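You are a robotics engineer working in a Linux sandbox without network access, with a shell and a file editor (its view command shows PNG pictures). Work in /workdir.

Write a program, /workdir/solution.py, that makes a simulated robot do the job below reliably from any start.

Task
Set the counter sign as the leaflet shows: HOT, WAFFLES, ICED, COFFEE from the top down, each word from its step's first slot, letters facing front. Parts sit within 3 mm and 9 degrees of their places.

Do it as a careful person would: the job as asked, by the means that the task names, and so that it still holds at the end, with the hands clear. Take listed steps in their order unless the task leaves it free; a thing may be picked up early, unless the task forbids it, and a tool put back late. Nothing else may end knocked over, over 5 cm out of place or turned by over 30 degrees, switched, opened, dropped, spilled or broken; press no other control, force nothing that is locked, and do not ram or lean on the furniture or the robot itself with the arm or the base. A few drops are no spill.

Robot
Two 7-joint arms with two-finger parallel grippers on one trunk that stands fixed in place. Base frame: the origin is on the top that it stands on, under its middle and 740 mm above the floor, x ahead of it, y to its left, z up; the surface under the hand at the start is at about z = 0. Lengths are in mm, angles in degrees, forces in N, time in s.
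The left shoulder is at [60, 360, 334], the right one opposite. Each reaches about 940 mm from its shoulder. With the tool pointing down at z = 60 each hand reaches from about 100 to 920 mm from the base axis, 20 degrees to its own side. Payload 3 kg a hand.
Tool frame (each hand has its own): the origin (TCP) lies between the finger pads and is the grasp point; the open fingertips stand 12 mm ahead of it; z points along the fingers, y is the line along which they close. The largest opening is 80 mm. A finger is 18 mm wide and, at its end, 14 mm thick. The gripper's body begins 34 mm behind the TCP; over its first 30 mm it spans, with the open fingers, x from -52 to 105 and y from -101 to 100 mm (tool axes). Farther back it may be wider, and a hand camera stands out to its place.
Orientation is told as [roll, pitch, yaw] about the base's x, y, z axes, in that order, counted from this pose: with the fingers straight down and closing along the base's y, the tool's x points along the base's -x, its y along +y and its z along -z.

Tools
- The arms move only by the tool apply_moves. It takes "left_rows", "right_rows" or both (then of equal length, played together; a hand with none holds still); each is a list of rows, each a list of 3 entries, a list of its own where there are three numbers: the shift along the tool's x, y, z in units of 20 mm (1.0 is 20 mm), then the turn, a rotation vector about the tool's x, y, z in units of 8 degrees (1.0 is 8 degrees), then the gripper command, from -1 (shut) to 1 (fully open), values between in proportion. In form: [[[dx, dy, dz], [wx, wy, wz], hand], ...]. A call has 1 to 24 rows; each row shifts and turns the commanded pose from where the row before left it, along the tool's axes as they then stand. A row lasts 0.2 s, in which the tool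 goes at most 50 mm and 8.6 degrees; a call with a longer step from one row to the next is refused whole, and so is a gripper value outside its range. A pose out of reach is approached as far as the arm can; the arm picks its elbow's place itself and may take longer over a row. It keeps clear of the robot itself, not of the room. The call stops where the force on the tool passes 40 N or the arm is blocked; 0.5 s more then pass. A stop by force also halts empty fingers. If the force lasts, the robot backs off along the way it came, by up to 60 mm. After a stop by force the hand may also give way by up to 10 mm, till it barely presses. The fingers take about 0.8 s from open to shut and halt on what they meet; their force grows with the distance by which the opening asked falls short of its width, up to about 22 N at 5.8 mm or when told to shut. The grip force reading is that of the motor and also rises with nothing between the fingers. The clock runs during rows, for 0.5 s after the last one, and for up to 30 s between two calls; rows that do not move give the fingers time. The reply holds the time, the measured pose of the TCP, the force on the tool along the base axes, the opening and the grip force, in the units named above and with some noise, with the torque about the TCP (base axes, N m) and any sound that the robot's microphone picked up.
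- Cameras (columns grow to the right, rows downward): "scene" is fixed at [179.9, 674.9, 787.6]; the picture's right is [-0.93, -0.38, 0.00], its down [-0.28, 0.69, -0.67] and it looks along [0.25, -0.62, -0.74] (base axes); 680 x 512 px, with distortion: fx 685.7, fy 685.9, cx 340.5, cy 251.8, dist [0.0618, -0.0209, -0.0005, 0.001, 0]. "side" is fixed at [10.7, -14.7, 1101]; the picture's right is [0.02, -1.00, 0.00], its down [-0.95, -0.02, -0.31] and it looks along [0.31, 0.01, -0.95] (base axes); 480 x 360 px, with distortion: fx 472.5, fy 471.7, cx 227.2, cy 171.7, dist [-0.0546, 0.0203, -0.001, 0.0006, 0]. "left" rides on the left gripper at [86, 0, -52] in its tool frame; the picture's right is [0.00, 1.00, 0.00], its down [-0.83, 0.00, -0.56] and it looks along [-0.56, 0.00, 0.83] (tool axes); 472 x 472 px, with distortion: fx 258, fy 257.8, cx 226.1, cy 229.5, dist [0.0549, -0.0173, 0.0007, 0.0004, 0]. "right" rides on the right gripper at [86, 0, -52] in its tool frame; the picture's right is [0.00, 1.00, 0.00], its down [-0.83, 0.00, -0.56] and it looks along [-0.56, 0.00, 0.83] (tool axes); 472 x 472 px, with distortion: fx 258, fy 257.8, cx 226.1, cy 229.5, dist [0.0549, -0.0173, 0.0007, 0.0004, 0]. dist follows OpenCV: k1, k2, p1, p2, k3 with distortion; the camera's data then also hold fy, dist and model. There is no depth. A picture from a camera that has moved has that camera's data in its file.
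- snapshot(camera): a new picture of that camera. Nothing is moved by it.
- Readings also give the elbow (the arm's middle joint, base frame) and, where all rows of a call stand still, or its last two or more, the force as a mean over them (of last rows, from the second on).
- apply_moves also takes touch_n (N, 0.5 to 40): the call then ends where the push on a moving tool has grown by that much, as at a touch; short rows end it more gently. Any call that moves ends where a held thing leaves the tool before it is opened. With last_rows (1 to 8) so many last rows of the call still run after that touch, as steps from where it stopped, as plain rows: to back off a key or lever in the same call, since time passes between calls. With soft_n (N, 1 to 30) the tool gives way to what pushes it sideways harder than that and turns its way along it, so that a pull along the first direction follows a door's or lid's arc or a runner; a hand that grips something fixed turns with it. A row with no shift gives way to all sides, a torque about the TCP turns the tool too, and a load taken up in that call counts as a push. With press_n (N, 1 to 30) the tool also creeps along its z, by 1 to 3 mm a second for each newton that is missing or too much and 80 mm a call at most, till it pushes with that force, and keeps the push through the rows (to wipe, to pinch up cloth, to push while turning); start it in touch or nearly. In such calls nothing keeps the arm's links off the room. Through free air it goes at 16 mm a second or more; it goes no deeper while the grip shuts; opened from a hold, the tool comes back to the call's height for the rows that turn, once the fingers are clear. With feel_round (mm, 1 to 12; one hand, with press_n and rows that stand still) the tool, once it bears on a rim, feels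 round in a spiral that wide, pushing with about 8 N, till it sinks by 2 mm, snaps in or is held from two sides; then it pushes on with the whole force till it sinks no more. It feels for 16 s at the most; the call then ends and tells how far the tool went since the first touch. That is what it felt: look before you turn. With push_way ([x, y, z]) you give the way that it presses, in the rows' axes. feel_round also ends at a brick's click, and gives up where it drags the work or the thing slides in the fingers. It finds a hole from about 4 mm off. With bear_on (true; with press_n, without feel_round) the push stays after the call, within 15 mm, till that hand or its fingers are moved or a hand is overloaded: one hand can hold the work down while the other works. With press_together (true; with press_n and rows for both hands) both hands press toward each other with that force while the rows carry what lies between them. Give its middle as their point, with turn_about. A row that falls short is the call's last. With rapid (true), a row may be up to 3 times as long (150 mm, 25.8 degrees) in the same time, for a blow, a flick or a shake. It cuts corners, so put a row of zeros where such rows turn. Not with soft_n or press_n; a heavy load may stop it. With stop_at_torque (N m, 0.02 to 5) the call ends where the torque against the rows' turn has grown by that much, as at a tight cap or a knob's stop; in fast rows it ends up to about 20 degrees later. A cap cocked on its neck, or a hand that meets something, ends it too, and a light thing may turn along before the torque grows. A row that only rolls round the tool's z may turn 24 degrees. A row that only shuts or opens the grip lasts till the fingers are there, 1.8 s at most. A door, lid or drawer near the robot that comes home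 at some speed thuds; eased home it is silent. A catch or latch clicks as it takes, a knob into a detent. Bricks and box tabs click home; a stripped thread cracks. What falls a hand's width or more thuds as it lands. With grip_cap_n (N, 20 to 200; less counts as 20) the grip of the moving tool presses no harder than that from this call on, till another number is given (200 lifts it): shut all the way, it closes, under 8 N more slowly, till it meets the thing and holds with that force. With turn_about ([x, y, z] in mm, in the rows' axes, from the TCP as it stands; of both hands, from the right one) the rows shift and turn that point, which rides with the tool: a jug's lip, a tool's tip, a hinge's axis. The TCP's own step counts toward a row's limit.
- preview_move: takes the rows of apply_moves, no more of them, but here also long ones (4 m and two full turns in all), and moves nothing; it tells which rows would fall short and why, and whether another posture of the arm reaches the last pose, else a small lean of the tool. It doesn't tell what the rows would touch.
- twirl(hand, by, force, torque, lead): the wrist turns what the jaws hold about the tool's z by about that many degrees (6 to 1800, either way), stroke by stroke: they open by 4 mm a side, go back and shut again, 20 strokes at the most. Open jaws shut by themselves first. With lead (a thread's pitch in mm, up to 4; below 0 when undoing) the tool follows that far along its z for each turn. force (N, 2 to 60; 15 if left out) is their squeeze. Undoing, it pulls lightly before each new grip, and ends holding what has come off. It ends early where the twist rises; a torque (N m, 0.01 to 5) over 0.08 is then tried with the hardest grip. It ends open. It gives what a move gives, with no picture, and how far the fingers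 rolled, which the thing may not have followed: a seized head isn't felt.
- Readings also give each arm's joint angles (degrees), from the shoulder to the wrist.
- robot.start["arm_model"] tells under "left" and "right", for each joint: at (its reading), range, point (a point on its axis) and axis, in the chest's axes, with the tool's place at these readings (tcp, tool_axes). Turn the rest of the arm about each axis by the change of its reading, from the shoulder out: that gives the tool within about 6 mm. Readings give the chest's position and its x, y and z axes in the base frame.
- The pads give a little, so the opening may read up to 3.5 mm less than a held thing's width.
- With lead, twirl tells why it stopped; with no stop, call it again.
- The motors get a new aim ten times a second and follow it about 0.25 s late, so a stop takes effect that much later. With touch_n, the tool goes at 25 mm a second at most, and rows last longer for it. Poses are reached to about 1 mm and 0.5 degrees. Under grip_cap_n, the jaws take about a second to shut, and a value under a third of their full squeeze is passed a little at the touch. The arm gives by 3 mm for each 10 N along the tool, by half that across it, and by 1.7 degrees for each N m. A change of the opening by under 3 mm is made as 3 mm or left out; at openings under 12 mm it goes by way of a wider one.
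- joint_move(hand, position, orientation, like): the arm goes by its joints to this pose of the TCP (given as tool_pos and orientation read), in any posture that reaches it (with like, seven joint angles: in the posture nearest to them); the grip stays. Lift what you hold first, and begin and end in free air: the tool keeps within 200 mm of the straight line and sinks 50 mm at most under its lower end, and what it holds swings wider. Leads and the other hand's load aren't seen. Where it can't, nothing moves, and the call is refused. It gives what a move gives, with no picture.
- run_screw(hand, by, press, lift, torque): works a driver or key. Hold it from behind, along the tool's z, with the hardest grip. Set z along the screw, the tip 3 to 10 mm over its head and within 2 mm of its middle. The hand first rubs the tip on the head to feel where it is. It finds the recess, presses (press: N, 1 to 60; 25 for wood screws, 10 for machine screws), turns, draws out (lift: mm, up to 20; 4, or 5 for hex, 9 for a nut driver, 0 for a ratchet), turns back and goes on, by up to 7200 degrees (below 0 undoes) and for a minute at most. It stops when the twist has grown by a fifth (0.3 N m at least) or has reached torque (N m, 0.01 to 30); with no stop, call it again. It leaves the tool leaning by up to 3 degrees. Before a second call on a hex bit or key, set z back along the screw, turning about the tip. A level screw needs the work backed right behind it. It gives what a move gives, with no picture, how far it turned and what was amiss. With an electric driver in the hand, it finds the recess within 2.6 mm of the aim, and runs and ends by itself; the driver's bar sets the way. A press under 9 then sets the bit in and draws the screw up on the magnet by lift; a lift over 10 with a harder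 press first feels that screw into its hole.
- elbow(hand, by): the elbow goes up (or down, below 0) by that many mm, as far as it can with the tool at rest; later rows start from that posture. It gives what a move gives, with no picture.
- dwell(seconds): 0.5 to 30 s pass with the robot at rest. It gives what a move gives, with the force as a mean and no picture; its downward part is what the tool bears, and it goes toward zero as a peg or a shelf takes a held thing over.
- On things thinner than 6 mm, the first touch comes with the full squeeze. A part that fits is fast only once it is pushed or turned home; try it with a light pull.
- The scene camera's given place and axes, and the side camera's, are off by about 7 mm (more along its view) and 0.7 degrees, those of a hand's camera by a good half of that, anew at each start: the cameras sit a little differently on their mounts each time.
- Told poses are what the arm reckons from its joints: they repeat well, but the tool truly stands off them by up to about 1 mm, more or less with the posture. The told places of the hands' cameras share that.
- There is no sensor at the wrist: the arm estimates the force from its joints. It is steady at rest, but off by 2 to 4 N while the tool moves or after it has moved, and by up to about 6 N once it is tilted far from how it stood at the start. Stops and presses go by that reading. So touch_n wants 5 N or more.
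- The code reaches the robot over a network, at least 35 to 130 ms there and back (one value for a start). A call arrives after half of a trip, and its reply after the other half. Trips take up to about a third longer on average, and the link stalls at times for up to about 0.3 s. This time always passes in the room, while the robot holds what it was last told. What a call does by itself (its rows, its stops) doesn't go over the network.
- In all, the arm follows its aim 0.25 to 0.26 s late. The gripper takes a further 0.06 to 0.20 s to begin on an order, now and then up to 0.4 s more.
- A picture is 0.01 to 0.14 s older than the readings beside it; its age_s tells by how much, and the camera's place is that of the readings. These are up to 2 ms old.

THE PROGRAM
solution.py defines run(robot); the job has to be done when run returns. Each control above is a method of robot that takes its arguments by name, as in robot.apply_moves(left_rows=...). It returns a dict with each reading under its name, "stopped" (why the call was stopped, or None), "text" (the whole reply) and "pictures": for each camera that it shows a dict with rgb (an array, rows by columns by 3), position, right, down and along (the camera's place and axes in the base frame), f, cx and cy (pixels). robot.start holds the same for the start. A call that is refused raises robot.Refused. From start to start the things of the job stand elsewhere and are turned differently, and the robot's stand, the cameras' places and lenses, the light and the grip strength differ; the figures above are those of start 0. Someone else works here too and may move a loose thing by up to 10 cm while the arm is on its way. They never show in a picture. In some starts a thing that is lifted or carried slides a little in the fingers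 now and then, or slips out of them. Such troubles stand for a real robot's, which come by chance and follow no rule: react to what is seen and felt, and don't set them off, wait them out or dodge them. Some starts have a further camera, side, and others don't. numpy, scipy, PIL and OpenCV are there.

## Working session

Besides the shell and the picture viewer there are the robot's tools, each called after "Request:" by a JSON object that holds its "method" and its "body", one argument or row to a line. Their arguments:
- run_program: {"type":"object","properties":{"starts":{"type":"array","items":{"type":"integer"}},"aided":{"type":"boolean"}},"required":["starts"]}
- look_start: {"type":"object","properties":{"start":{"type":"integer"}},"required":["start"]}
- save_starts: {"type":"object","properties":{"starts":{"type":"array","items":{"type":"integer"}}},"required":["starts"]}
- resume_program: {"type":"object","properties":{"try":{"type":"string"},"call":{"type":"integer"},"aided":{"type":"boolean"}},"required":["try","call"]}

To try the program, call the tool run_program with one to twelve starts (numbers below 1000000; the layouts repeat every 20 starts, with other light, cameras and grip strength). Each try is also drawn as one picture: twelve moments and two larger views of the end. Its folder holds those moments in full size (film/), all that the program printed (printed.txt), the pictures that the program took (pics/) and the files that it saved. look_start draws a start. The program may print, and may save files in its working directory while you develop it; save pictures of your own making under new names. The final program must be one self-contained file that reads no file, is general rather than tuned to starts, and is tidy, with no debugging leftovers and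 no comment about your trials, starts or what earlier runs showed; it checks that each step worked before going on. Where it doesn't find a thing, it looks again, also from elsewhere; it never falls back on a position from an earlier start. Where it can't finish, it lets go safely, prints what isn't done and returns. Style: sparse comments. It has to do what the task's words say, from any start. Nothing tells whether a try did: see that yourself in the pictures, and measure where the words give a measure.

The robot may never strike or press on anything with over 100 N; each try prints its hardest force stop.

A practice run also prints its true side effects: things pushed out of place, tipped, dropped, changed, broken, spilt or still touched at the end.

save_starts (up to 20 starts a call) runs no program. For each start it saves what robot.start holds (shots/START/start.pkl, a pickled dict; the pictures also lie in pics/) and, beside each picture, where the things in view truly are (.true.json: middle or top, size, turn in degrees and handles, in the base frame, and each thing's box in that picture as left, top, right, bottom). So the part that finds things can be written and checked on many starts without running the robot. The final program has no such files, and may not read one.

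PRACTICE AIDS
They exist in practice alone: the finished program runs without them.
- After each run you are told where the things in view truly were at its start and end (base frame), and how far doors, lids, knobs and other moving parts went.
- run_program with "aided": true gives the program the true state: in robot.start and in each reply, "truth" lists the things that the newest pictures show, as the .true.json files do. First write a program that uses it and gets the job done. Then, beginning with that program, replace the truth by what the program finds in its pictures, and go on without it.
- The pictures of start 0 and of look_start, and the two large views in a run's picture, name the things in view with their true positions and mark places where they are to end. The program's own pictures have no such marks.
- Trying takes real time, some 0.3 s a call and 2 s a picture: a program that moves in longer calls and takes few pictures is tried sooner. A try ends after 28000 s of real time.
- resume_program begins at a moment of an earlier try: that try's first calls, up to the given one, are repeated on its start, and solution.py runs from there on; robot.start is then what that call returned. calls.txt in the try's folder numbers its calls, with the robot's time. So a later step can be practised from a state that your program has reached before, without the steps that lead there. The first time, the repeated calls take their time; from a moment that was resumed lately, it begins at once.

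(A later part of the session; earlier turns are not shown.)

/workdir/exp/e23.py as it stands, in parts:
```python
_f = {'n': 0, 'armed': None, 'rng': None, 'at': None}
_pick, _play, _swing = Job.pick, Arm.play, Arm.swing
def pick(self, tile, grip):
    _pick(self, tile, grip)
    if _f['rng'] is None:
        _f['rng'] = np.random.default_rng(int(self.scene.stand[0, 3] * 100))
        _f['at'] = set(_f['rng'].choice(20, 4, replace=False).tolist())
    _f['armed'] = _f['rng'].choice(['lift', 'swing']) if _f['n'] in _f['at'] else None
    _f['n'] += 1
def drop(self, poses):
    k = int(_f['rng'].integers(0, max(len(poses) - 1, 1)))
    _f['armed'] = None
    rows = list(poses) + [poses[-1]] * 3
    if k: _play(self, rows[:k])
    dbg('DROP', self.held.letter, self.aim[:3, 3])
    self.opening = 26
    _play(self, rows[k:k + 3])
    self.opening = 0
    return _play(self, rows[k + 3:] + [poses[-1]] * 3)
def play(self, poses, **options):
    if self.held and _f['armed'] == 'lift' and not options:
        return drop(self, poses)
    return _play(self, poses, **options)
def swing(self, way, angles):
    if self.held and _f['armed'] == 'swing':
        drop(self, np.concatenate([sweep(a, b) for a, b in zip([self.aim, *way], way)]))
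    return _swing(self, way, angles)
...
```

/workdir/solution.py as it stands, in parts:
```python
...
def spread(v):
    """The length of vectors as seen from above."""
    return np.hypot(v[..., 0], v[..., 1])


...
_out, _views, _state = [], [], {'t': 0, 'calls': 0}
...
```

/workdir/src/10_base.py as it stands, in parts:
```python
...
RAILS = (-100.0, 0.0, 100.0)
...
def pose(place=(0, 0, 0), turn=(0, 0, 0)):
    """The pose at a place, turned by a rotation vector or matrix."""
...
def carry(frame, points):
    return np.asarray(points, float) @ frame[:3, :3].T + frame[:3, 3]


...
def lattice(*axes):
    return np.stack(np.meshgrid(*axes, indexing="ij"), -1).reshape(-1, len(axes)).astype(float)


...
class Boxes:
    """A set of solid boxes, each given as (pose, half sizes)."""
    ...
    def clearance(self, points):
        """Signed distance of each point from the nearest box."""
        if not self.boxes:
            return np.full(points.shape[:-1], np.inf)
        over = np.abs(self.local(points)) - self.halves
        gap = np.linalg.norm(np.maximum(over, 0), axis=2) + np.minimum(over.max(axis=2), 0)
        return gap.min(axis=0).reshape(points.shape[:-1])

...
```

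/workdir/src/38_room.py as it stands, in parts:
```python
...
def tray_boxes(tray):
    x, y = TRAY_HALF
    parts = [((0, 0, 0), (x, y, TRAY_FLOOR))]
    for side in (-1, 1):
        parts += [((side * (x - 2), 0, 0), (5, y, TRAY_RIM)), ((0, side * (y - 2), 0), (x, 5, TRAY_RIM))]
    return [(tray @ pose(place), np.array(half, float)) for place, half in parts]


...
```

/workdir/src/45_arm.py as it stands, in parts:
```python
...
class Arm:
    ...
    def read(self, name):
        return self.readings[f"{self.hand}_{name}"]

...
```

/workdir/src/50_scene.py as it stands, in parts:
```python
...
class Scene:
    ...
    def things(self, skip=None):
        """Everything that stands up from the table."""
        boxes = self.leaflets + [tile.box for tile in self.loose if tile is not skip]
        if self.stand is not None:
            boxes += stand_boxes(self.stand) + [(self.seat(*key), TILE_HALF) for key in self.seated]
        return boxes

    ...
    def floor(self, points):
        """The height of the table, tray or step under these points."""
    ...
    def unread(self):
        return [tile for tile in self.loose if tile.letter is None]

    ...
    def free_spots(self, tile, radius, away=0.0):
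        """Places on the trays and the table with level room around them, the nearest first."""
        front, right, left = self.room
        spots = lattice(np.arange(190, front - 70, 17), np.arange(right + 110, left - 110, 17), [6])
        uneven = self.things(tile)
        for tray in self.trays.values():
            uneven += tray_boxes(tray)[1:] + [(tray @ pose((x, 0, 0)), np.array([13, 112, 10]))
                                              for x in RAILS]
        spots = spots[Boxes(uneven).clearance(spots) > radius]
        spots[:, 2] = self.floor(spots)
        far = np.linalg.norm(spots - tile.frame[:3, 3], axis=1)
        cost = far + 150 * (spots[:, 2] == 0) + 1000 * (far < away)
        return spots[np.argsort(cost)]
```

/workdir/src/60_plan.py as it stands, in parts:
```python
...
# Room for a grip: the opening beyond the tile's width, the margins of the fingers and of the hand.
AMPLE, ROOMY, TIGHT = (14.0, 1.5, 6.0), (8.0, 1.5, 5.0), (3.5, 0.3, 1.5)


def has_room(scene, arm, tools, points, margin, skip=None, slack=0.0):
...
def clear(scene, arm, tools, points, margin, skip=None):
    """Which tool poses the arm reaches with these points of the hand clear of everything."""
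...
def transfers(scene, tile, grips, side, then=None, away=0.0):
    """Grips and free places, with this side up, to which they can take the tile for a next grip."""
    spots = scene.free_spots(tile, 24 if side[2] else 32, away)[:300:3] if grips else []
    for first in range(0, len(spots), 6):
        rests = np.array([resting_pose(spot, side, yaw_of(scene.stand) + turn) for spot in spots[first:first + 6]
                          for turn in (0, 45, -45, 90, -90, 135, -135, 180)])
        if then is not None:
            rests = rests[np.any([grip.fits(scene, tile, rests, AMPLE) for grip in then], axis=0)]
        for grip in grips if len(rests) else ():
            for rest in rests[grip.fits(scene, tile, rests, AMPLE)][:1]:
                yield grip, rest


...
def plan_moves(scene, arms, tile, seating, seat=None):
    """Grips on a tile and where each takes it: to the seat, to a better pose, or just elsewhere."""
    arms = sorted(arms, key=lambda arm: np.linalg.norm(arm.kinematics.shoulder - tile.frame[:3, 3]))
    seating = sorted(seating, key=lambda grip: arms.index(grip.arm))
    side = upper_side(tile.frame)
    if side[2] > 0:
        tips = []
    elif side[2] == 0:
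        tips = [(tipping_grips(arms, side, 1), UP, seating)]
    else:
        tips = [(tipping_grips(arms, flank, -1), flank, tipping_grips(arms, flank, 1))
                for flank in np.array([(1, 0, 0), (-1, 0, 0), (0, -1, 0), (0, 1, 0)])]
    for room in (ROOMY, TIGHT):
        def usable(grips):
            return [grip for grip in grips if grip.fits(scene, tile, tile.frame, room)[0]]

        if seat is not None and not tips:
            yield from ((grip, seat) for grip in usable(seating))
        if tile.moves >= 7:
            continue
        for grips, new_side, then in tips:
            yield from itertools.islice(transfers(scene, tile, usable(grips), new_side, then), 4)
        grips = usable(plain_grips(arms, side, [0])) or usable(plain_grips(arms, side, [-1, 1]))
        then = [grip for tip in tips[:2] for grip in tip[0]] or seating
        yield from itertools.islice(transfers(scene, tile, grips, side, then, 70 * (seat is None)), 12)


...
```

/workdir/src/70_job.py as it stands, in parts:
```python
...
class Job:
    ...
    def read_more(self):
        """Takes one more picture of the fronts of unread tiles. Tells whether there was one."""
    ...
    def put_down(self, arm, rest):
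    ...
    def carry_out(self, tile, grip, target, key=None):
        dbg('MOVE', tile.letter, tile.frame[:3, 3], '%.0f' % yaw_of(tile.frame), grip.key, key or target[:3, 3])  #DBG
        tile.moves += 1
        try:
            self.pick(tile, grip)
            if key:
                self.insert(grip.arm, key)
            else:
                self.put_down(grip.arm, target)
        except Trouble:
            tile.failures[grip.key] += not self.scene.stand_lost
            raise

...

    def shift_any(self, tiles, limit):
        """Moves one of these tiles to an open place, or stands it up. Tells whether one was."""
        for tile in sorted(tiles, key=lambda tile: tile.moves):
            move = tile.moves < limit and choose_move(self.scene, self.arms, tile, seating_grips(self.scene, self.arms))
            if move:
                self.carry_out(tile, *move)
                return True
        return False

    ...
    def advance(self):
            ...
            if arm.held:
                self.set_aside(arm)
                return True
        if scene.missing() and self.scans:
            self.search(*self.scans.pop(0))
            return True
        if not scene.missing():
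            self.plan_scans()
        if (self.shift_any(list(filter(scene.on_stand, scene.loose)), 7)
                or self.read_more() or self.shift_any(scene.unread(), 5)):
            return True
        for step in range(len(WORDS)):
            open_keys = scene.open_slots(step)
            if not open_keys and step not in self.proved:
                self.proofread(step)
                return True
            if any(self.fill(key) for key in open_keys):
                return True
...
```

```bash
cd /workdir; python3 - <<'E'
p='src/50_scene.py'; s=open(p).read()
old=s[s.index("        spots = lattice(np.arange(190"):]
new='''        spots = lattice(np.arange(190, front - 70, 30), np.arange(right + 110, left - 110, 30), [6])
        uneven = self.things(tile)
        for tray in self.trays.values():
            spots = np.r_[spots, carry(tray, lattice((-60, -50, 50, 60), np.arange(-100, 101, 25), [6]))]
            uneven += tray_boxes(tray)[1:] + [(tray @ pose((x, 0, 0)), np.array([13, 112, 10]))
                                              for x in RAILS]
        spots = spots[Boxes(uneven).clearance(spots) > radius]
        spots[:, 2] = self.floor(spots)
        far = np.linalg.norm(spots - tile.frame[:3, 3], axis=1)
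        cost = far + 500 * (spots[:, 2] == 0) + 1000 * (far < away)
        return spots[np.argsort(cost)]
'''
s=s.replace(old,new); open(p,'w').write(s)
p='src/60_plan.py'; s=open(p).read()
s=s.replace("away)[:300:3] if grips","away)[:150] if grips")
s=s.replace("if tile.moves >= 7:","if tile.moves >= MOST_MOVES:")
s=s.replace("""        yield from itertools.islice(transfers(scene, tile, grips, side, then, 70 * (seat is None)), 12)
""","""        away = 70 if seat is None or tile.moves else 0
        yield from itertools.islice(transfers(scene, tile, grips, side, then, away), 12)
""")
s=s.replace("(3.5, 0.3, 1.5)\n","(3.5, 0.3, 1.5)\nMOST_MOVES = 12  # of one tile\n")
open(p,'w').write(s)
p='src/70_job.py'; s=open(p).read()
s=s.replace("""                self.put_down(grip.arm, target)
""","""                self.put_down(grip.arm, target)
                tile.failures.clear()
""")
s=s.replace("""        if (self.shift_any(list(filter(scene.on_stand, scene.loose)), 7)
                or self.read_more() or self.shift_any(scene.unread(), 5)):""","""        if (self.shift_any(filter(scene.on_stand, scene.loose))
                or self.read_more() or self.shift_any(scene.unread())):""")
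s=s.replace("def shift_any(self, tiles, limit):","def shift_any(self, tiles, limit=MOST_MOVES):")
open(p,'w').write(s)
E
./build.sh; cd dev; time python3 t_plan.py | cut -c1-200
```

```text
1937 solution.py
0 15 3.8s [260 309]r26/0 [ 268 -373]l26/0
1 15 3.9s [350 450]l14/20 [253 410]l26/35 [ 254 -297]l26/0
2 15 2.2s [ 268 -373]l26/0
3 15 4.5s [ 247 -317]l26/20 [ 344 -410]r14/20 [ 245 -377]r26/35
4 15 4.2s [272 401]r14/20
5 15 5.9s [ 268 -363]l26/0 [ 368 -453]r14/20 [ 268 -423]r26/35 [ 468 -363]r14/0
6 15 6.6s [ 263 -316]l26/0 [242 299]r26/20 [ 363 -406]r14/20 [ 263 -376]l26/0 [ 463 -316]r26/0
7 15 7.3s [ 211 -318]l26/20 [239 307]r26/20 [ 313 -406]r26/20 [ 213 -378]l26/20 [ 310 -226]l14/0 [ 210 -258]l26/20
8 15 2.6s [ 252 -323]l26/20
9 15 4.7s [ 255 -333]l26/20 [ 352 -426]r14/20 [ 253 -393]r26/35 [430 216]l14/0
10 15 3.6s [ 268 -373]l26/0 [ 468 -313]r26/0
11 15 3.0s [ 268 -373]l26/0
12 15 2.7s [274 410]r14/20
13 15 4.3s [ 235 -318]l26/20 [242 318]r26/20 [ 331 -412]r26/20 [ 232 -378]l26/20
14 15 8.2s [ 218 -313]l26/20 [229 303]r26/20 [ 318 -403]l14/20 [ 218 -373]l26/20 [ 379 -364]r14/0 [ 218 -253]l26/20 [ 418 -373]r26/0
15 15 5.7s [ 254 -312]l26/20 [262 317]r26/0 [ 355 -401]r14/20 [ 255 -372]l26/20
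16 15 9.7s [ 218 -313]l26/20 [189 307]l26/52 [ 318 -403]r26/20 [ 218 -373]l26/20 [ 318 -223]l14/0 [ 418 -313]r26/0 [ 218 -253]l26/20 [287 155]r14/0
17 15 3.3s [ 268 -373]l26/0
18 15 3.8s [ 268 -373]l26/0
19 15 3.4s [263 395]r26/0
real	1m34.567s
user	1m33.667s
sys	0m0.241s
```

```bash
cd /workdir; python3 - <<'E'
s=open('exp/e23.py').read()
s=s.replace("choice(20, 4,","choice(22, 3,").replace("choice(['lift', 'swing'])","choice(['late', 'late', 'down'])")
s=s.replace("def drop(self, poses):\n    k = int(_f['rng'].integers(0, max(len(poses) - 1, 1)))","def drop(self, poses):\n    k = max(len(poses) - int(_f['rng'].integers(1, 6)), 0)")
s=s.replace("_f['armed'] == 'lift' and not options:","_f['armed'] == 'down' and options.get('touch_n') == 12:")
s=s.replace("_f['armed'] == 'swing':","_f['armed'] == 'late' and spread(way[-1][:3, 3] - _state['job'].scene.stand[:3, 3]) < 130:")
s=s.replace("    _pick(self, tile, grip)\n","    _f['armed'] = None\n    _pick(self, tile, grip)\n")
open('exp/e24.py','w').write(s)
E
cat src/*.py exp/e24.py > solution.py; python3 -m py_compile solution.py
```

```text
(no output)
```

Request:
{"method": "run_program", "body": {
  "starts": [82,84,86,88],
  "aided": true
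}}

```text
start 82: the program ran to its end; ended at 1182 s after 781 calls; force stops 0; side effects: none; picture: runs/025_start82/film.png
truly, at the start (base frame, mm): sign stand middle [358.0, -37.0, 64.0], turned -93.0 degrees; letter c tile middle [267.0, 200.0, 26.0], turned -91.0 degrees; letter o tile middle [268.0, -313.0, 26.0], turned -90.0 degrees; letter f tile middle [370.0, 348.0, 26.0], turned -91.0 degrees; letter f tile middle [270.0, 320.0, 26.0], turned -91.0 degrees; letter e tile middle [468.0, 257.0, 26.0], turned -91.0 degrees; letter e tile middle [368.0, -403.0, 26.0], turned -90.0 degrees; letter i tile middle [268.0, -373.0, 26.0], turned -90.0 degrees; letter c tile middle [368.0, -223.0, 26.0], turned -90.0 degrees; letter e tile middle [440.0, -289.0, 26.0], turned 89.0 degrees; letter d tile middle [467.0, 197.0, 26.0], turned -91.0 degrees; letter w tile middle [314.0, 213.0, 26.0], turned 168.0 degrees; letter a tile middle [268.0, -253.0, 26.0], turned -90.0 degrees; letter f tile middle [436.0, -331.0, 26.0], turned 103.0 degrees; letter f tile middle [468.0, -373.0, 26.0], turned -90.0 degrees; letter l tile middle [367.0, 168.0, 26.0], turned -91.0 degrees
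truly, at the end (base frame, mm): sign stand middle [359.0, -37.0, 64.0], turned -94.0 degrees; letter c tile middle [339.0, 26.0, 72.0], turned -94.0 degrees; letter o tile middle [430.0, 20.0, 140.0], turned -94.0 degrees; letter f tile middle [291.0, -1.0, 38.0], turned -93.0 degrees; letter f tile middle [383.0, -8.0, 106.0], turned -94.0 degrees; letter e tile middle [337.0, -4.0, 72.0], turned -94.0 degrees; letter e tile middle [287.0, -63.0, 38.0], turned -94.0 degrees; letter i tile middle [341.0, 58.0, 72.0], turned -94.0 degrees; letter c tile middle [295.0, 60.0, 38.0], turned -94.0 degrees; letter e tile middle [285.0, -94.0, 38.0], turned -94.0 degrees; letter d tile middle [335.0, -36.0, 72.0], turned -94.0 degrees; letter w tile middle [387.0, 55.0, 106.0], turned -94.0 degrees; letter a tile middle [386.0, 23.0, 106.0], turned -93.0 degrees; letter f tile middle [289.0, -32.0, 38.0], turned -94.0 degrees; letter f tile middle [381.0, -38.0, 106.0], turned -94.0 degrees; letter l tile middle [379.0, -70.0, 106.0], turned -94.0 degrees
1181.5 END seated 20 calls 779 real 658 cpu 117 sounds 0 troubles 4 feel 0

start 84: the program ran to its end; ended at 1074 s after 696 calls; force stops 0; side effects: none; picture: runs/025_start84/film.png
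truly, at the start (base frame, mm): sign stand middle [343.0, 68.0, 64.0], turned 7.0 degrees; letter c tile middle [279.0, 282.0, 26.0], turned -87.0 degrees; letter f tile middle [370.0, 437.0, 26.0], turned -87.0 degrees; letter f tile middle [272.0, 401.0, 26.0], turned -87.0 degrees; letter e tile middle [475.0, 353.0, 26.0], turned -87.0 degrees; letter e tile middle [365.0, -307.0, 26.0], turned -89.0 degrees; letter c tile middle [361.0, -127.0, 26.0], turned -89.0 degrees; letter e tile middle [463.0, -215.0, 26.0], turned -89.0 degrees; letter d tile middle [479.0, 293.0, 26.0], turned -87.0 degrees; letter w tile middle [315.0, 371.0, 26.0], turned -129.0 degrees; letter f tile middle [461.0, -155.0, 26.0], turned -89.0 degrees; letter f tile middle [464.0, -275.0, 26.0], turned -89.0 degrees; letter l tile middle [380.0, 257.0, 26.0], turned -87.0 degrees; letter e tile middle [402.0, -156.0, 26.0], turned -29.0 degrees; letter s tile middle [472.0, 413.0, 26.0], turned -87.0 degrees; letter h tile middle [335.0, 303.0, 26.0], turned -31.0 degrees
truly, at the end (base frame, mm): sign stand middle [342.0, 71.0, 64.0], turned 7.0 degrees; letter c tile middle [284.0, 41.0, 72.0], turned 7.0 degrees; letter o tile middle [273.0, 133.0, 140.0], turned 7.0 degrees; letter f tile middle [320.0, -1.0, 38.0], turned 7.0 degrees; letter f tile middle [340.0, 94.0, 106.0], turned 7.0 degrees; letter e tile middle [315.0, 44.0, 72.0], turned 7.0 degrees; letter e tile middle [381.0, 5.0, 38.0], turned 7.0 degrees; letter i tile middle [253.0, 37.0, 72.0], turned 7.0 degrees; letter c tile middle [258.0, -8.0, 38.0], turned 7.0 degrees; letter e tile middle [402.0, 101.0, 106.0], turned 7.0 degrees; letter d tile middle [345.0, 47.0, 72.0], turned 7.0 degrees; letter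 w tile middle [248.0, 83.0, 106.0], turned 7.0 degrees; letter a tile middle [279.0, 87.0, 106.0], turned 7.0 degrees; letter f tile middle [309.0, 90.0, 106.0], turned 6.0 degrees; letter f tile middle [350.0, 2.0, 38.0], turned 7.0 degrees; letter l tile middle [371.0, 97.0, 106.0], turned 6.0 degrees
1074.1 END seated 20 calls 695 real 580 cpu 75 sounds 2 troubles 3 feel 0

start 86: the program ran to its end; ended at 1253 s after 784 calls; force stops 0; side effects: none; picture: runs/025_start86/film.png
truly, at the start (base frame, mm): sign stand middle [329.0, -43.0, 64.0], turned -88.0 degrees; letter c tile middle [247.0, 179.0, 26.0], turned -88.0 degrees; letter o tile middle [263.0, -316.0, 26.0], turned -90.0 degrees; letter f tile middle [341.0, 333.0, 26.0], turned -88.0 degrees; letter f tile middle [242.0, 299.0, 26.0], turned -88.0 degrees; letter e tile middle [444.0, 247.0, 26.0], turned -88.0 degrees; letter e tile middle [363.0, -406.0, 26.0], turned -90.0 degrees; letter i tile middle [263.0, -376.0, 26.0], turned -90.0 degrees; letter c tile middle [363.0, -226.0, 26.0], turned -90.0 degrees; letter e tile middle [463.0, -316.0, 26.0], turned -90.0 degrees; letter d tile middle [447.0, 187.0, 26.0], turned -88.0 degrees; letter w tile middle [284.0, 263.0, 26.0], turned -76.0 degrees; letter a tile middle [263.0, -256.0, 26.0], turned -90.0 degrees; letter f tile middle [431.0, -311.0, 26.0], turned 176.0 degrees; letter f tile middle [463.0, -376.0, 26.0], turned -90.0 degrees; letter l tile middle [348.0, 153.0, 26.0], turned -88.0 degrees
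truly, at the end (base frame, mm): sign stand middle [329.0, -43.0, 64.0], turned -88.0 degrees; letter c tile middle [304.0, 18.0, 72.0], turned -88.0 degrees; letter o tile middle [397.0, 20.0, 140.0], turned -88.0 degrees; letter f tile middle [260.0, -45.0, 38.0], turned -89.0 degrees; letter f tile middle [352.0, -42.0, 106.0], turned -89.0 degrees; letter e tile middle [261.0, -76.0, 38.0], turned -89.0 degrees; letter e tile middle [305.0, -12.0, 72.0], turned -88.0 degrees; letter i tile middle [304.0, 49.0, 72.0], turned -88.0 degrees; letter c tile middle [257.0, 48.0, 38.0], turned -88.0 degrees; letter e tile middle [353.0, -104.0, 106.0], turned -89.0 degrees; letter d tile middle [306.0, -44.0, 72.0], turned -89.0 degrees; letter w tile middle [349.0, 51.0, 106.0], turned -88.0 degrees; letter a tile middle [350.0, 19.0, 106.0], turned -88.0 degrees; letter f tile middle [259.0, -14.0, 38.0], turned -88.0 degrees; letter f tile middle [351.0, -12.0, 106.0], turned -89.0 degrees; letter l tile middle [352.0, -73.0, 106.0], turned -88.0 degrees
1253.2 END seated 20 calls 783 real 671 cpu 100 sounds 0 troubles 4 feel 2

start 88: the program ran to its end; ended at 2932 s after 1458 calls; force stops 0; side effects: none; picture: runs/025_start88/film.png
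truly, at the start (base frame, mm): sign stand middle [361.0, 11.0, 64.0], turned -90.0 degrees; letter c tile middle [286.0, 240.0, 26.0], turned -94.0 degrees; letter o tile middle [257.0, -263.0, 26.0], turned -95.0 degrees; letter f tile middle [395.0, 383.0, 26.0], turned -94.0 degrees; letter f tile middle [294.0, 359.0, 26.0], turned -94.0 degrees; letter e tile middle [489.0, 287.0, 26.0], turned -94.0 degrees; letter e tile middle [349.0, -362.0, 26.0], turned -95.0 degrees; letter i tile middle [252.0, -323.0, 26.0], turned -95.0 degrees; letter c tile middle [364.0, -182.0, 26.0], turned -95.0 degrees; letter e tile middle [456.0, -280.0, 26.0], turned -95.0 degrees; letter d tile middle [486.0, 227.0, 26.0], turned -94.0 degrees; letter w tile middle [349.0, 347.0, 26.0], turned 60.0 degrees; letter a tile middle [262.0, -204.0, 26.0], turned -95.0 degrees; letter f tile middle [461.0, -221.0, 26.0], turned -95.0 degrees; letter f tile middle [451.0, -340.0, 26.0], turned -95.0 degrees; letter l tile middle [384.0, 203.0, 26.0], turned -94.0 degrees
truly, at the end (base frame, mm): sign stand middle [362.0, 11.0, 64.0], turned -90.0 degrees; letter c tile middle [415.0, -176.0, 26.0], turned 90.0 degrees; letter o tile middle [431.0, 73.0, 140.0], turned -90.0 degrees; letter f tile middle [293.0, 12.0, 38.0], turned -90.0 degrees; letter f tile middle [385.0, 11.0, 106.0], turned -91.0 degrees; letter e tile middle [339.0, 43.0, 72.0], turned -90.0 degrees; letter e tile middle [384.0, -51.0, 106.0], turned -91.0 degrees; letter i tile middle [339.0, 104.0, 72.0], turned -90.0 degrees; letter c tile middle [294.0, 105.0, 38.0], turned -90.0 degrees; letter e tile middle [292.0, -50.0, 38.0], turned -91.0 degrees; letter d tile middle [338.0, 12.0, 72.0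], turned -90.0 degrees; letter w tile middle [386.0, 105.0, 106.0], turned -90.0 degrees; letter a tile middle [385.0, 73.0, 106.0], turned -90.0 degrees; letter f tile middle [293.0, 43.0, 38.0], turned -91.0 degrees; letter f tile middle [385.0, 43.0, 106.0], turned -91.0 degrees; letter l tile middle [384.0, -20.0, 106.0], turned -91.0 degrees
Not done: COFFEE lacks C.
Not done: ICED lacks C.
2931.6 END seated 18 calls 1458 real 1726 cpu 529 sounds 0 troubles 23 feel 1
```

```bash
cd /workdir; for s in 82 84 86; do echo == $s; ./lg 025_start$s 'DROP|TROUBLE|LOST|SEARCH|SOUND|FEEL|EXC|END|fallen' 130; done; echo == 88;  ./lg 025_start88 'DROP|TROUBLE|LOST|SEARCH|SOUND|FEEL|EXC|END|fallen|MOVE|doubt [2-9][0-9]' 150 | head -70
```

```text
== 82
 223.1   LOST C [267.56 200.67  26.  ]
 228.1 SEARCH [267.56 200.67  26.  ] 280
 242.7   fallen [267.54 200.68  26.56] [0. 0. 1.] False 30 1.00 16.9
 404.6   LOST L [366.78 169.22  26.  ]
 404.6 TROUBLE something has been moved
 407.2 SEARCH [366.78 169.22  26.  ] 280
 421.0   fallen [366.74 168.66  26.73] [0. 0. 1.] False 30 1.00 16.3
 614.7 DROP A [ 344.98 -138.84  197.21]
 618.0   LOST A [ 310.19 -187.4   168.98]
 619.2 TROUBLE a tile has slipped out
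 619.9 SEARCH [ 310.19 -187.4   168.98] 280
 634.0   fallen [ 314.4  -115.05   74.56] [1. 0. 0.] False 45 0.82 24.4
 724.8   LOST None [415.74 182.7   26.  ]
 724.8 SEARCH [415.74 182.7   26.  ] 280
 733.7   fallen [411.31 183.69  26.4 ] [0. 0. 1.] False 35 0.97 17.7
 861.1 DROP F [ 428.47 -142.44  192.62]
 865.6   LOST F [ 411.7  -122.48  167.13]
 866.8 TROUBLE a tile has slipped out
 867.5 SEARCH [ 411.7  -122.48  167.13] 280
 875.3   fallen [ 428.07 -142.08  149.9 ] [0. 0. 1.] False 42 0.91 20.8
 926.5 DROP F [ 420.53 -147.86  191.65]
 931.1   LOST F [ 404.16 -126.15  165.92]
 932.3 TROUBLE a tile has slipped out
 933.1 SEARCH [ 404.16 -126.15  165.92] 280
 940.6   fallen [ 419.06 -138.84  150.91] [0. 0. 1.] False 44 0.86 21.5
1181.5 END seated 20 calls 779 real 658 cpu 117
== 84
 247.4 DROP E [416.74 -56.04 193.55]
 248.6   SOUND heard: thud
 251.3   LOST E [406.63 -74.13 166.5 ]
 252.5 TROUBLE a tile has slipped out
 253.3 SEARCH [406.63 -74.13 166.5 ] 280
 260.2   fallen [405.68 -59.89  14.12] [-0.01  0.95  0.31] True 58 0.89 24.4
 321.6 DROP E [418.3  -67.48 193.72]
 322.8   SOUND heard: thud
 326.0   LOST E [411.33 -65.62 166.24]
 327.2 TROUBLE a tile has slipped out
 328.0 SEARCH [411.33 -65.62 166.24] 280
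 334.9   fallen [420.33 -52.63  22.48] [0. 0. 1.] False 47 0.96 20.2
 792.1 DROP S [441.02 122.12 191.33]
 796.0   LOST S [456.52 180.68 165.86]
 797.2 TROUBLE a tile has slipped out
 798.0 SEARCH [456.52 180.68 165.86] 280
 813.0   fallen [437.91 114.05 115.22] [0. 0. 1.] False 42 1.00 24.0
1074.1 END seated 20 calls 695 real 580 cpu 75
== 86
  97.1   LOST None [242.05 298.88  26.  ]
  97.1 SEARCH [242.05 298.88  26.  ] 280
 115.7   fallen [242.31 298.78  25.9 ] [0. 0. 1.] False 31 1.00 18.3
 164.9   FEEL [-0.43 -1.29 -0.25] [-1.5, -0.1, 0.5] stopped in row 3 (right hand): it sank and bears again, or is held from two si
 327.2   LOST E [ 462.49 -317.43   26.  ]
 327.2 TROUBLE something has been moved
 329.9 SEARCH [ 462.49 -317.43   26.  ] 280
 343.6   fallen [ 462.33 -316.21   25.94] [0. 0. 1.] False 28 0.93 15.6
 406.6   LOST E [ 362.08 -407.16   26.  ]
 406.6 TROUBLE something has been moved
 409.3 SEARCH [ 362.08 -407.16   26.  ] 280
 416.5   fallen [ 362.67 -406.23   26.43] [0. 0. 1.] False 28 0.93 15.9
 471.8   LOST E [ 462.33 -316.21   25.94]
 471.8 TROUBLE something has been moved
 473.4 SEARCH [ 462.33 -316.21   25.94] 280
 489.0   fallen [ 462.97 -316.66   27.39] [0. 0. 1.] False 28 0.93 16.2
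 592.7   LOST F [ 462.23 -377.65   26.  ]
 592.7 TROUBLE something has been moved
 594.3 SEARCH [ 462.23 -377.65   26.  ] 280
 609.4   fallen [ 462.95 -376.56   27.3 ] [0. 0. 1.] False 30 1.00 16.9
 883.7   FEEL [ 0.74 -0.53 -0.34] [0.8, -0.4, 1.6] stopped in row 3 (left hand): it sank and bears again, or is held from two side
1253.2 END seated 20 calls 783 real 671 cpu 100
== 88
  72.3 MOVE C [ 364.84 -183.47   26.  ] -95 ('right', (0.0), (0.0), (1.0), 180, 0.0, 0.0) (0, 0)
 100.1 DROP C [293.91 103.56 104.09]
 103.4   LOST C [293.83 104.36 112.94]
 104.7 TROUBLE a tile has slipped out
 106.9 SEARCH [293.83 104.36 112.94] 280
 122.5   fallen [294.28  94.62  44.23] [0. 0. 1.] False 23 0.77 12.8
 122.5 MOVE None [294.28  94.62  44.23] 90 ('right', (0.0), (0.0), (1.0), 90, 0, 0) [324.11 197.23  26.  ]
 148.7   LOST None [296.65  95.32  44.19]
 148.7 TROUBLE something has been moved
 151.2 SEARCH [296.65  95.32  44.19] 280
 165.9   fallen [295.36 104.95  49.89] [ 0.99 -0.03 -0.1 ] True 42 0.84 21.5
 165.9 MOVE None [295.36 104.95  49.89] -110 ('right', (1.0), (0.0), (0.0), 0, 0, 0) [340.   232.12  17.  ]
 192.2 TROUBLE the right arm was stopped: it did not arrive
 194.6 MOVE None [297.   105.6   54.31] -105 ('right', (1.0), (0.0), (0.0), 180, 0, 0) [340.   232.12  17.  ]
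 203.9   LOST None [297.   105.6   54.31]
 203.9 TROUBLE something has been moved
 205.1 SEARCH [297.   105.6   54.31] 280
 220.3 SEARCH [297.   105.6   54.31] 400
 235.8   fallen [292.39 107.1   44.67] [0.99 0.02 0.15] True 37 0.76 18.8
 235.8 MOVE None [292.39 107.1   44.67] -97 ('right', (1.0), (0.0), (0.0), 0, 0, 0) [340.   232.12  17.  ]
 260.0   LOST None [292.39 107.1   44.67]
 260.0 TROUBLE a tile is not where it was
 260.0 SEARCH [292.39 107.1   44.67] 280
 276.6 SEARCH [292.39 107.1   44.67] 400
 291.7   fallen [376.8   10.15 122.61] [ 0.03 -0.18  0.98] True 33 0.77 17.5
 291.7 MOVE None [376.8   10.15 122.61] 90 ('left', (0.0), (0.0), (1.0), 180, 0, 0) [ 315.39 -168.91   26.  ]
 311.6   LOST None [376.8   10.15 122.61]
 311.6 TROUBLE something has been moved
 311.6 SEARCH [376.8   10.15 122.61] 280
 320.2   fallen [292.56 118.44  47.31] [ 0.97  0.02 -0.23] True 42 0.86 18.8
 320.2 MOVE None [292.56 118.44  47.31] 95 ('right', (1.0), (0.0), (0.0), 0, 0, 0) [340.   232.12  17.  ]
 346.9   LOST None [292.7  118.32  49.07]
 346.9 TROUBLE a tile is not where it was
 349.5 SEARCH [292.7  118.32  49.07] 280
 366.1   fallen [292.22 120.2   50.49] [ 1.    0.02 -0.09] True 34 0.77 17.5
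 366.1 MOVE None [292.22 120.2   50.49] 104 ('right', (1.0), (0.0), (0.0), 0, 0, 0) [340.   232.12  17.  ]
 391.6   LOST None [291.27 122.16  55.  ]
 391.6 TROUBLE something has been moved
 394.0 SEARCH [291.27 122.16  55.  ] 280
 410.0   fallen [292.72 105.33  44.14] [1.   0.05 0.04] True 36 0.86 19.2
 410.0 MOVE None [292.72 105.33  44.14] -141 ('right', (1.0), (0.0), (0.0), 0, 0, 0) [340.   232.12  17.  ]
 440.6   LOST None [297.56 105.21  42.57]
 441.8 TROUBLE the fingers did not close on the tile
 444.5 SEARCH [297.56 105.21  42.57] 280
 461.2   fallen [292.97  96.07  43.32] [ 0.98 -0.05 -0.18] True 40 0.85 22.2
 461.2 MOVE None [292.97  96.07  43.32] 76 ('right', (1.0), (0.0), (0.0), 0, 0, 0) [340.   232.12  17.  ]
 481.1   LOST None [292.97  96.07  43.32]
 481.1 TROUBLE something has been moved
 481.1 SEARCH [292.97  96.07  43.32] 280
 489.9 SEARCH [292.97  96.07  43.32] 400
 505.9   fallen [294.95  94.52  47.9 ] [ 1.    0.05 -0.05] True 41 0.79 21.4
 505.9 MOVE None [294.95  94.52  47.9 ] 135 ('right', (1.0), (0.0), (0.0), 0, 0, 0) [340.   232.12  17.  ]
 533.6   LOST None [294.12  95.33  47.83]
 535.7 TROUBLE the fingers did not close on the tile
 538.5 SEARCH [294.12  95.33  47.83] 280
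 546.5 SEARCH [294.12  95.33  47.83] 400
 561.8   fallen [291.52  96.65  50.09] [0.97 0.23 0.04] True 40 0.77 20.3
 561.8 MOVE None [291.52  96.65  50.09] 11 ('right', (1.0), (0.0), (0.0), 180, 0, 0) [340.   232.12  17.  ]
 584.6 TROUBLE the right arm was stopped: it did not arrive
 593.3   LOST None [289.47  96.66  55.55]
 593.3 SEARCH [289.47  96.66  55.55] 280
 599.2 SEARCH [289.47  96.66  55.55] 400
 615.4   fallen [294.44  96.27  41.28] [1. 0. 0.] False 33 0.79 16.5
 628.9   LOST None [294.44  96.27  41.28]
 628.9 SEARCH [294.44  96.27  41.28] 280
 642.4 SEARCH [294.44  96.27  41.28] 400
 664.5   fallen [297.29  92.06  45.6 ] [ 0.92  0.23 -0.3 ] True 37 0.76 19.4
 693.4   LOST None [297.29  92.06  45.6 ]
 693.4 SEARCH [297.29  92.06  45.6 ] 280
 708.5   fallen [378.8   61.53 115.6 ] [ 1.   -0.08  0.02] True 31 0.94 14.9
```

```bash
cd /workdir; for s in 82 86; do grep -B3 -E "LOST" runs/025_start$s/out.txt | grep -E "view|LOST" | head -12; done; grep -B3 -E "LOST H" runs/024_start83/out.txt | grep -E "view|LOST"; awk '$1>100 && $1<123' runs/025_start88/out.txt | grep view; sed -n 1,274p src/20_view.py
```

```text
 223.1   [view 36]
 223.1   LOST C [267.56 200.67  26.  ]
 404.6   [view 61]
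 404.6   LOST L [366.78 169.22  26.  ]
 618.0   LOST A [ 310.19 -187.4   168.98]
 724.8   [view 102]
 724.8   LOST None [415.74 182.7   26.  ]
 865.6   LOST F [ 411.7  -122.48  167.13]
 931.1   LOST F [ 404.16 -126.15  165.92]
  97.1   [view 15]
  97.1   LOST None [242.05 298.88  26.  ]
 327.2   [view 44]
 327.2   LOST E [ 462.49 -317.43   26.  ]
 406.6   [view 54]
 406.6   LOST E [ 362.08 -407.16   26.  ]
 471.8   [view 61]
 471.8   LOST E [ 462.33 -316.21   25.94]
 592.7   [view 74]
 592.7   LOST F [ 462.23 -377.65   26.  ]
 111.4   [view 19]
 111.4   LOST H [329.44 220.02  26.  ]
 114.9   [view 18]
 117.7   [view 19]
 122.5   [view 20]


# ---------------------------------------------------------------- pictures

def finger_boxes(tool, gap):
    """The two fingers as boxes: the pad, and the link that flares out behind it."""
    return [(tool @ pose((0, side * (gap / 2 + out), z), (side * lean, 0, 0)), np.array(half))
            for side in (-1, 1)
            for out, z, lean, half in ((7.0, 3.0, 0, (9.5, 7.5, 10.0)),
                                       (17.0, -20.0, 22, (11.5, 9.5, 19.0)))]


def told_frame(picture):
    axes = np.column_stack([picture[name] for name in ("right", "down", "along")])
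    return pose(picture["position"], axes)


class Camera:
    """A lens at a pose, whose axes are the picture's right and down and the line of sight."""

    def __init__(self, picture, frame):
        self.focal = np.array([picture["f"], picture.get("fy", picture["f"])])
        self.centre = np.array([picture["cx"], picture["cy"]])
        self.lens = np.array(picture.get("dist", np.zeros(5)), float)
        self.size = np.array(picture["rgb"].shape[1::-1])
        self.frame = frame

    @property
    def eye(self):
        return self.frame[:3, 3]

    def project(self, points, frame=None):
        frame = self.frame if frame is None else frame
        seen = (points - frame[:3, 3]) @ frame[:3, :3]
        flat = np.clip(seen[..., :2] / np.maximum(seen[..., 2:], 1e-3), -1.3, 1.3)
        x, y = flat[..., 0], flat[..., 1]
        k1, k2, p1, p2, k3 = self.lens
        r2 = x * x + y * y
        bent = flat * (1 + r2 * (k1 + r2 * (k2 + r2 * k3)))[..., None]
        bent[..., 0] += 2 * p1 * x * y + p2 * (r2 + 2 * x * x)
        bent[..., 1] += 2 * p2 * x * y + p1 * (r2 + 2 * y * y)
        return bent * self.focal + self.centre

    def rays(self, pixels):
        matrix = np.array([[self.focal[0], 0, self.centre[0]],
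                           [0, self.focal[1], self.centre[1]], [0, 0, 1]])
        flat = cv2.undistortPoints(np.reshape(pixels, (-1, 1, 2)).astype(float), matrix, self.lens)
        return unit(np.c_[flat[:, 0], np.ones(len(flat))]) @ self.frame[:3, :3].T

    def frames(self, pixels, margin=4):
        return ((pixels > margin) & (pixels < self.size - margin - (0, BODY_ROWS))).all(axis=-1)


class View(Camera):
    """A picture of a hand's camera, with the hand as it stood."""

    def __init__(self, picture, tool, gap, mount):
        super().__init__(picture, tool @ mount)
        self.tool, self.gap = tool, gap
        self.blinds = finger_boxes(tool, gap)
        self.rgb = picture["rgb"].astype(np.float32)
        self.grey = self.rgb.mean(axis=2)
        self.red = np.ascontiguousarray(self.rgb[..., 0])

    def sample(self, image, pixels):
        grid = pixels.astype(np.float32).reshape(-1, pixels.shape[-2], 2)
        values = cv2.remap(image, grid, None, cv2.INTER_LINEAR, borderMode=cv2.BORDER_REPLICATE)
        return values.reshape(pixels.shape[:-1] + image.shape[2:])

    def shows(self, points, solids=()):
        hidden = Boxes(self.blinds + list(solids)).hide(points, self.eye)
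        return self.frames(self.project(points)) & ~hidden

    def plan(self, image, middle, half, height, step):
        """The picture laid onto a level square, rows along x, and where that is valid."""
        ticks = np.arange(-half, half + step / 2, step)
        points = lattice(ticks + middle[0], ticks + middle[1], [height])
        pixels = self.project(points).reshape(len(ticks), len(ticks), 2)
        valid = self.frames(pixels) & (self.sample(self.blind_mask(), pixels) == 0)
        return self.sample(image, pixels), valid

    def blind_mask(self):
        mask = np.zeros(self.grey.shape, np.uint8)
        for frame, half in self.blinds:
            corners = self.project(carry(frame, lattice(*[(-1, 1)] * 3) * half))
            cv2.fillConvexPoly(mask, cv2.convexHull(corners.astype(np.int32)), 255)
        return mask


# ---------------------------------------------------------------- fitting models to edges

def rectangle_edges(middle, u, v, pieces=1):
    """The sides of a rectangle with half sides u and v, as rows of (middle, half length, inward)."""
    parts = (np.arange(pieces) + 0.5) / pieces * 1.6 - 0.8
    return np.array([(middle + side * b + part * a, a * 0.8 / pieces, -side * unit(b))
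                     for a, b in ((u, v), (v, u)) for side in (-1, 1) for part in parts])


def placed_edges(frame, edges):
    result = edges @ frame[:3, :3].T
    result[:, 0] += frame[:3, 3]
    return result


class Sight:
    """Edges to be found in a picture; signed ones have a bright side, fixed ones never move."""

    def __init__(self, view, image, edges, signed=True, fixed=False):
        self.view, self.image, self.edges = view, image, edges
        self.signed, self.fixed = signed, fixed

    def measure(self, frame, mount, reach):
        """Finds a pixel on each edge, its normal and its contrast."""
        edges = self.edges if self.fixed else placed_edges(frame, self.edges)
        middle, end, bright = (self.view.project(edges[:, 0] + by, self.view.frame @ mount)
                               for by in (0, edges[:, 1], edges[:, 2]))
        along = end - middle
        normal = unit(along[:, ::-1] * (1, -1))
        normal *= np.where(((bright - middle) * normal).sum(axis=1) < 0, -1, 1)[:, None]
        across = np.arange(-reach - 2, reach + 2.1, 0.5)
        lines = middle[:, None] + np.linspace(-1, 1, 9)[:, None] * along[:, None]
        pixels = lines[:, :, None] + across[:, None] * normal[:, None, None]
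        profile = np.atleast_3d(self.view.sample(self.image, pixels).mean(axis=1)) + 8
        slopes = ndimage.gaussian_filter1d(profile, 1.4, axis=1, order=1)
        shade, slope = profile.mean(axis=2), slopes.mean(axis=2)
        if not self.signed:
            tint = slopes - profile * (slope / shade)[..., None]
            slope = np.hypot(slope, 1.5 * np.linalg.norm(tint, axis=2))
        peak = (slope * np.exp(-0.4 * (across / reach) ** 2))[:, 4:-4].argmax(axis=1) + 4
        rows = np.arange(len(edges))
        before, top, after = (slope[rows, peak + i] for i in (-1, 0, 1))
        fine = np.clip(0.5 * (before - after) / np.minimum(before - 2 * top + after, -1e-6), -1, 1)
        self.pixels, self.normal = middle + (across[peak] + 0.5 * fine)[:, None] * normal, normal
        return 5 * top / shade[rows, peak] * (top >= np.maximum(before, after) * 0.9)

    def misses(self, frame, mount):
        points = self.edges[:, 0] if self.fixed else carry(frame, self.edges[:, 0])
        pixels = self.view.project(points, self.view.frame @ mount)
        return ((pixels - self.pixels) * self.normal).sum(axis=1)


class Fit:
    """Moves a model, and if allowed the camera's mount, until the edges match the pictures.

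    freedom tells how far the six coordinates of a pose may be off, along the given axes.
    """

    def __init__(self, frame, sights, freedom, reaches, mount_freedom=(0,) * 6, axes=np.eye(3)):
        self.guess, self.axes = frame, axes
        self.sights = [sight for sight in sights if len(sight.edges)]
        play = np.r_[freedom, mount_freedom].astype(float)
        self.step, self.error = np.zeros(12), play.copy()
        self.agree, self.support = np.zeros(0, bool), 0.0
        for reach in reaches if self.sights else ():
            contrast = np.concatenate([sight.measure(*self._poses(self.step), reach)
                                       for sight in self.sights])
            trust = np.clip(contrast / 0.12 - 0.25, 0, 1)
            for _ in range(3):
                self._improve(play, trust, reach)
            self.agree = (np.abs(self._misses(self.step)) < 0.9) & (trust > 0.25)
            self.support = float(np.minimum(contrast, 0.6) @ self.agree)
        self.count = int(self.agree.sum())
        self.share = self.count / max(len(self.agree), 1)
        self.frame, self.mount = self._poses(self.step)

    def _improve(self, play, trust, reach):
        free = np.flatnonzero(play)
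        misses = self._misses(self.step)
        slopes = np.stack([self._misses(self.step + 0.01 * np.eye(12)[i]) - misses
                           for i in free], axis=1) / 0.01
        weight = trust / (1 + (misses / (0.5 * reach)) ** 2) ** 2 / EDGE_NOISE ** 2
        normal = slopes.T @ (slopes * weight[:, None]) + np.diag(play[free] ** -2)
        pull = slopes.T @ (misses * weight) + self.step[free] / play[free] ** 2
        self.step[free] -= np.linalg.solve(normal, pull)
        self.error[free] = np.sqrt(np.diag(np.linalg.inv(normal)))

    def _poses(self, step):
        motion = np.r_[self.axes @ step[:3], self.axes @ step[3:6]]
        return nudged(self.guess, motion), pose(step[6:9], step[9:])

    def _misses(self, step):
        frame, mount = self._poses(step)
        return np.concatenate([sight.misses(frame, mount) for sight in self.sights])


def visible_edges(view, frame, edges, solids):
    world = placed_edges(frame, edges)
    probes = world[:, None, 0] + np.array([(-1, 0), (1, 0), (0, -1.5), (0, 1.5)]) @ world[:, 1:]
    return view.shows(probes, solids).all(axis=1)


def pad_sight(view):
    """The outline of the black finger pads, which ties the camera to the tool."""
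    edges = []
    for side in (-1, 1):
        middle, border = side * (view.gap / 2 + 4.5), side * (view.gap / 2 + PAD_THICKNESS)
        edges += [((PAD_HALF, middle, PAD_FRONT), (0, 2.5, 0), (0, 0, 1)),
                  ((-PAD_HALF, middle, PAD_BACK), (0, 2.5, 0), (-1, 0, 0)),
                  ((PAD_HALF, border, 5.0), (0, 0, 3.0), (0, side, 0)),
                  ((PAD_HALF, border, -1.5), (0, 0, 3.0), (0, side, 0))]
    return Sight(view, view.grey, placed_edges(view.tool, np.array(edges * 3, float)), fixed=True)


def mount_from_pads(view):
    """The camera's true pose on the hand, from a picture with open fingers."""
    shifts = lattice(np.arange(-12, 12.1, 0.75), np.arange(-12, 12.1, 0.75), np.arange(-22, 23, 2))
    sight = pad_sight(view)
    probes = sight.edges[:8, None, 0] + lattice((-1.7, 1.7), (-1, 1))[:, ::-1] @ sight.edges[:8, 1:]
    pixels = view.project(probes.reshape(1, -1, 3) - (shifts @ view.frame[:3, :3].T)[:, None])
    shade = view.sample(np.log(cv2.blur(view.grey, (3, 3)) + 8), pixels).reshape(-1, 8, 2, 2)
    score = np.clip(shade[:, :, 1] - shade[:, :, 0], -0.5, 0.8).sum(axis=(1, 2))
    view.frame = view.frame @ pose(shifts[score.argmax()])
    fit = Fit(np.eye(4), [sight], (0,) * 6, (4, 2.5, 1.5), (3, 3, 5, 0, 0, 1))
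    view.frame = view.frame @ fit.mount
    return inverse(view.tool) @ view.frame


# ---------------------------------------------------------------- the stand

def slot_rims(taken=()):
    rims = np.concatenate([
        rectangle_edges(slot_middle(step, slot), *np.diag(SLOT_HALF + (0,))[:2])
        for step in range(len(STEP_TOPS)) for slot in range(SLOTS_PER_STEP)
        if (step, slot) not in taken])
    rims[:, 2] *= -1
    return rims


def stand_outline():
    """The ends of the steps and the back edge of the highest, which stand out from the table."""
    ends = [((side * (STAND_HALF_LENGTH - 0.1), (step - 1.5) * STEP_DEPTH + y, top), (0, 9, 0), (side, 0, 0))
            for step, top in enumerate(STEP_TOPS) for side in (-1, 1) for y in (-10, 10)]
    back = [((x, 2 * STEP_DEPTH - 0.2, STEP_TOPS[-1]), (9, 0, 0), (0, 1, 0)) for x in range(-100, 101, 20)]
    return np.array(ends + back, float)


def fit_stand(stand, views, taken=(), others=(), reaches=(4, 2.5, 1.5), calibrate=False):
    solids = [*others, *stand_boxes(stand, shrink=0.4),
              *((seat_pose(stand, *key), TILE_HALF + 1) for key in taken)]
    rims, outline, sights = slot_rims(taken), stand_outline(), []
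    for view in views:
        sights += [Sight(view, view.red, rims[visible_edges(view, stand, rims, solids)]),
                   Sight(view, view.rgb, outline[visible_edges(view, stand, outline, solids)], signed=False)]
        sights += [pad_sight(view)] if calibrate else []
    return Fit(stand, sights, (20, 20, 1, 0, 0, 10), reaches,
               np.array([2, 2, 2, 0.4, 0.4, 0.4]) * calibrate)


def find_stand(view, middle, taken=(), half=330.0, step=3.0):
    """Searches a square of the table for the rows of dark slots. Returns the best poses."""
    shade = np.log(view.red + 8)
    plans = [view.plan(shade, middle, half, top, step) for top in STEP_TOPS]
    size = len(plans[0][0])
    ticks = (np.arange(size) - (size - 1) / 2) * step
    results = []
    for yaw in np.arange(-180.0, 180.0, 3.0):
        turn = cv2.getRotationMatrix2D(((size - 1) / 2,) * 2, yaw, 1)
        score = 0
        for level, (image, valid) in enumerate(plans):
            image = cv2.warpAffine(image.T.copy(), turn, (size, size))
            valid = cv2.warpAffine(valid.T.astype(np.float32), turn, (size, size)) > 0.99
            bar = cv2.blur(image, (7, 3))
            rim = np.minimum(np.roll(bar, 5, axis=0), np.roll(bar, -5, axis=0))
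            web = cv2.dilate(cv2.blur(image, (1, 3)), np.ones((1, 2)))
            web = np.minimum(np.roll(web, 5, axis=1), np.roll(web, -5, axis=1))
            dark = np.clip(np.minimum(rim - bar, 2 * (web - bar)), -0.4, 0.4) * valid
            dark = cv2.dilate(dark, np.ones((3, 3))) + dark
            for slot in range(SLOTS_PER_STEP):
                x, y = np.rint(slot_middle(level, slot)[:2] / step).astype(int)
                score = score + np.roll(dark, (-y, -x), axis=(0, 1)) * ((level, slot) not in taken)
        row, column = np.unravel_index(score.argmax(), score.shape)
        place = carry(level_pose((*middle, 0), yaw), (ticks[column], ticks[row], 0))
        results.append((score.max(), level_pose(place, yaw)))
    return [stand for _, stand in sorted(results, key=lambda result: -result[0])]
```

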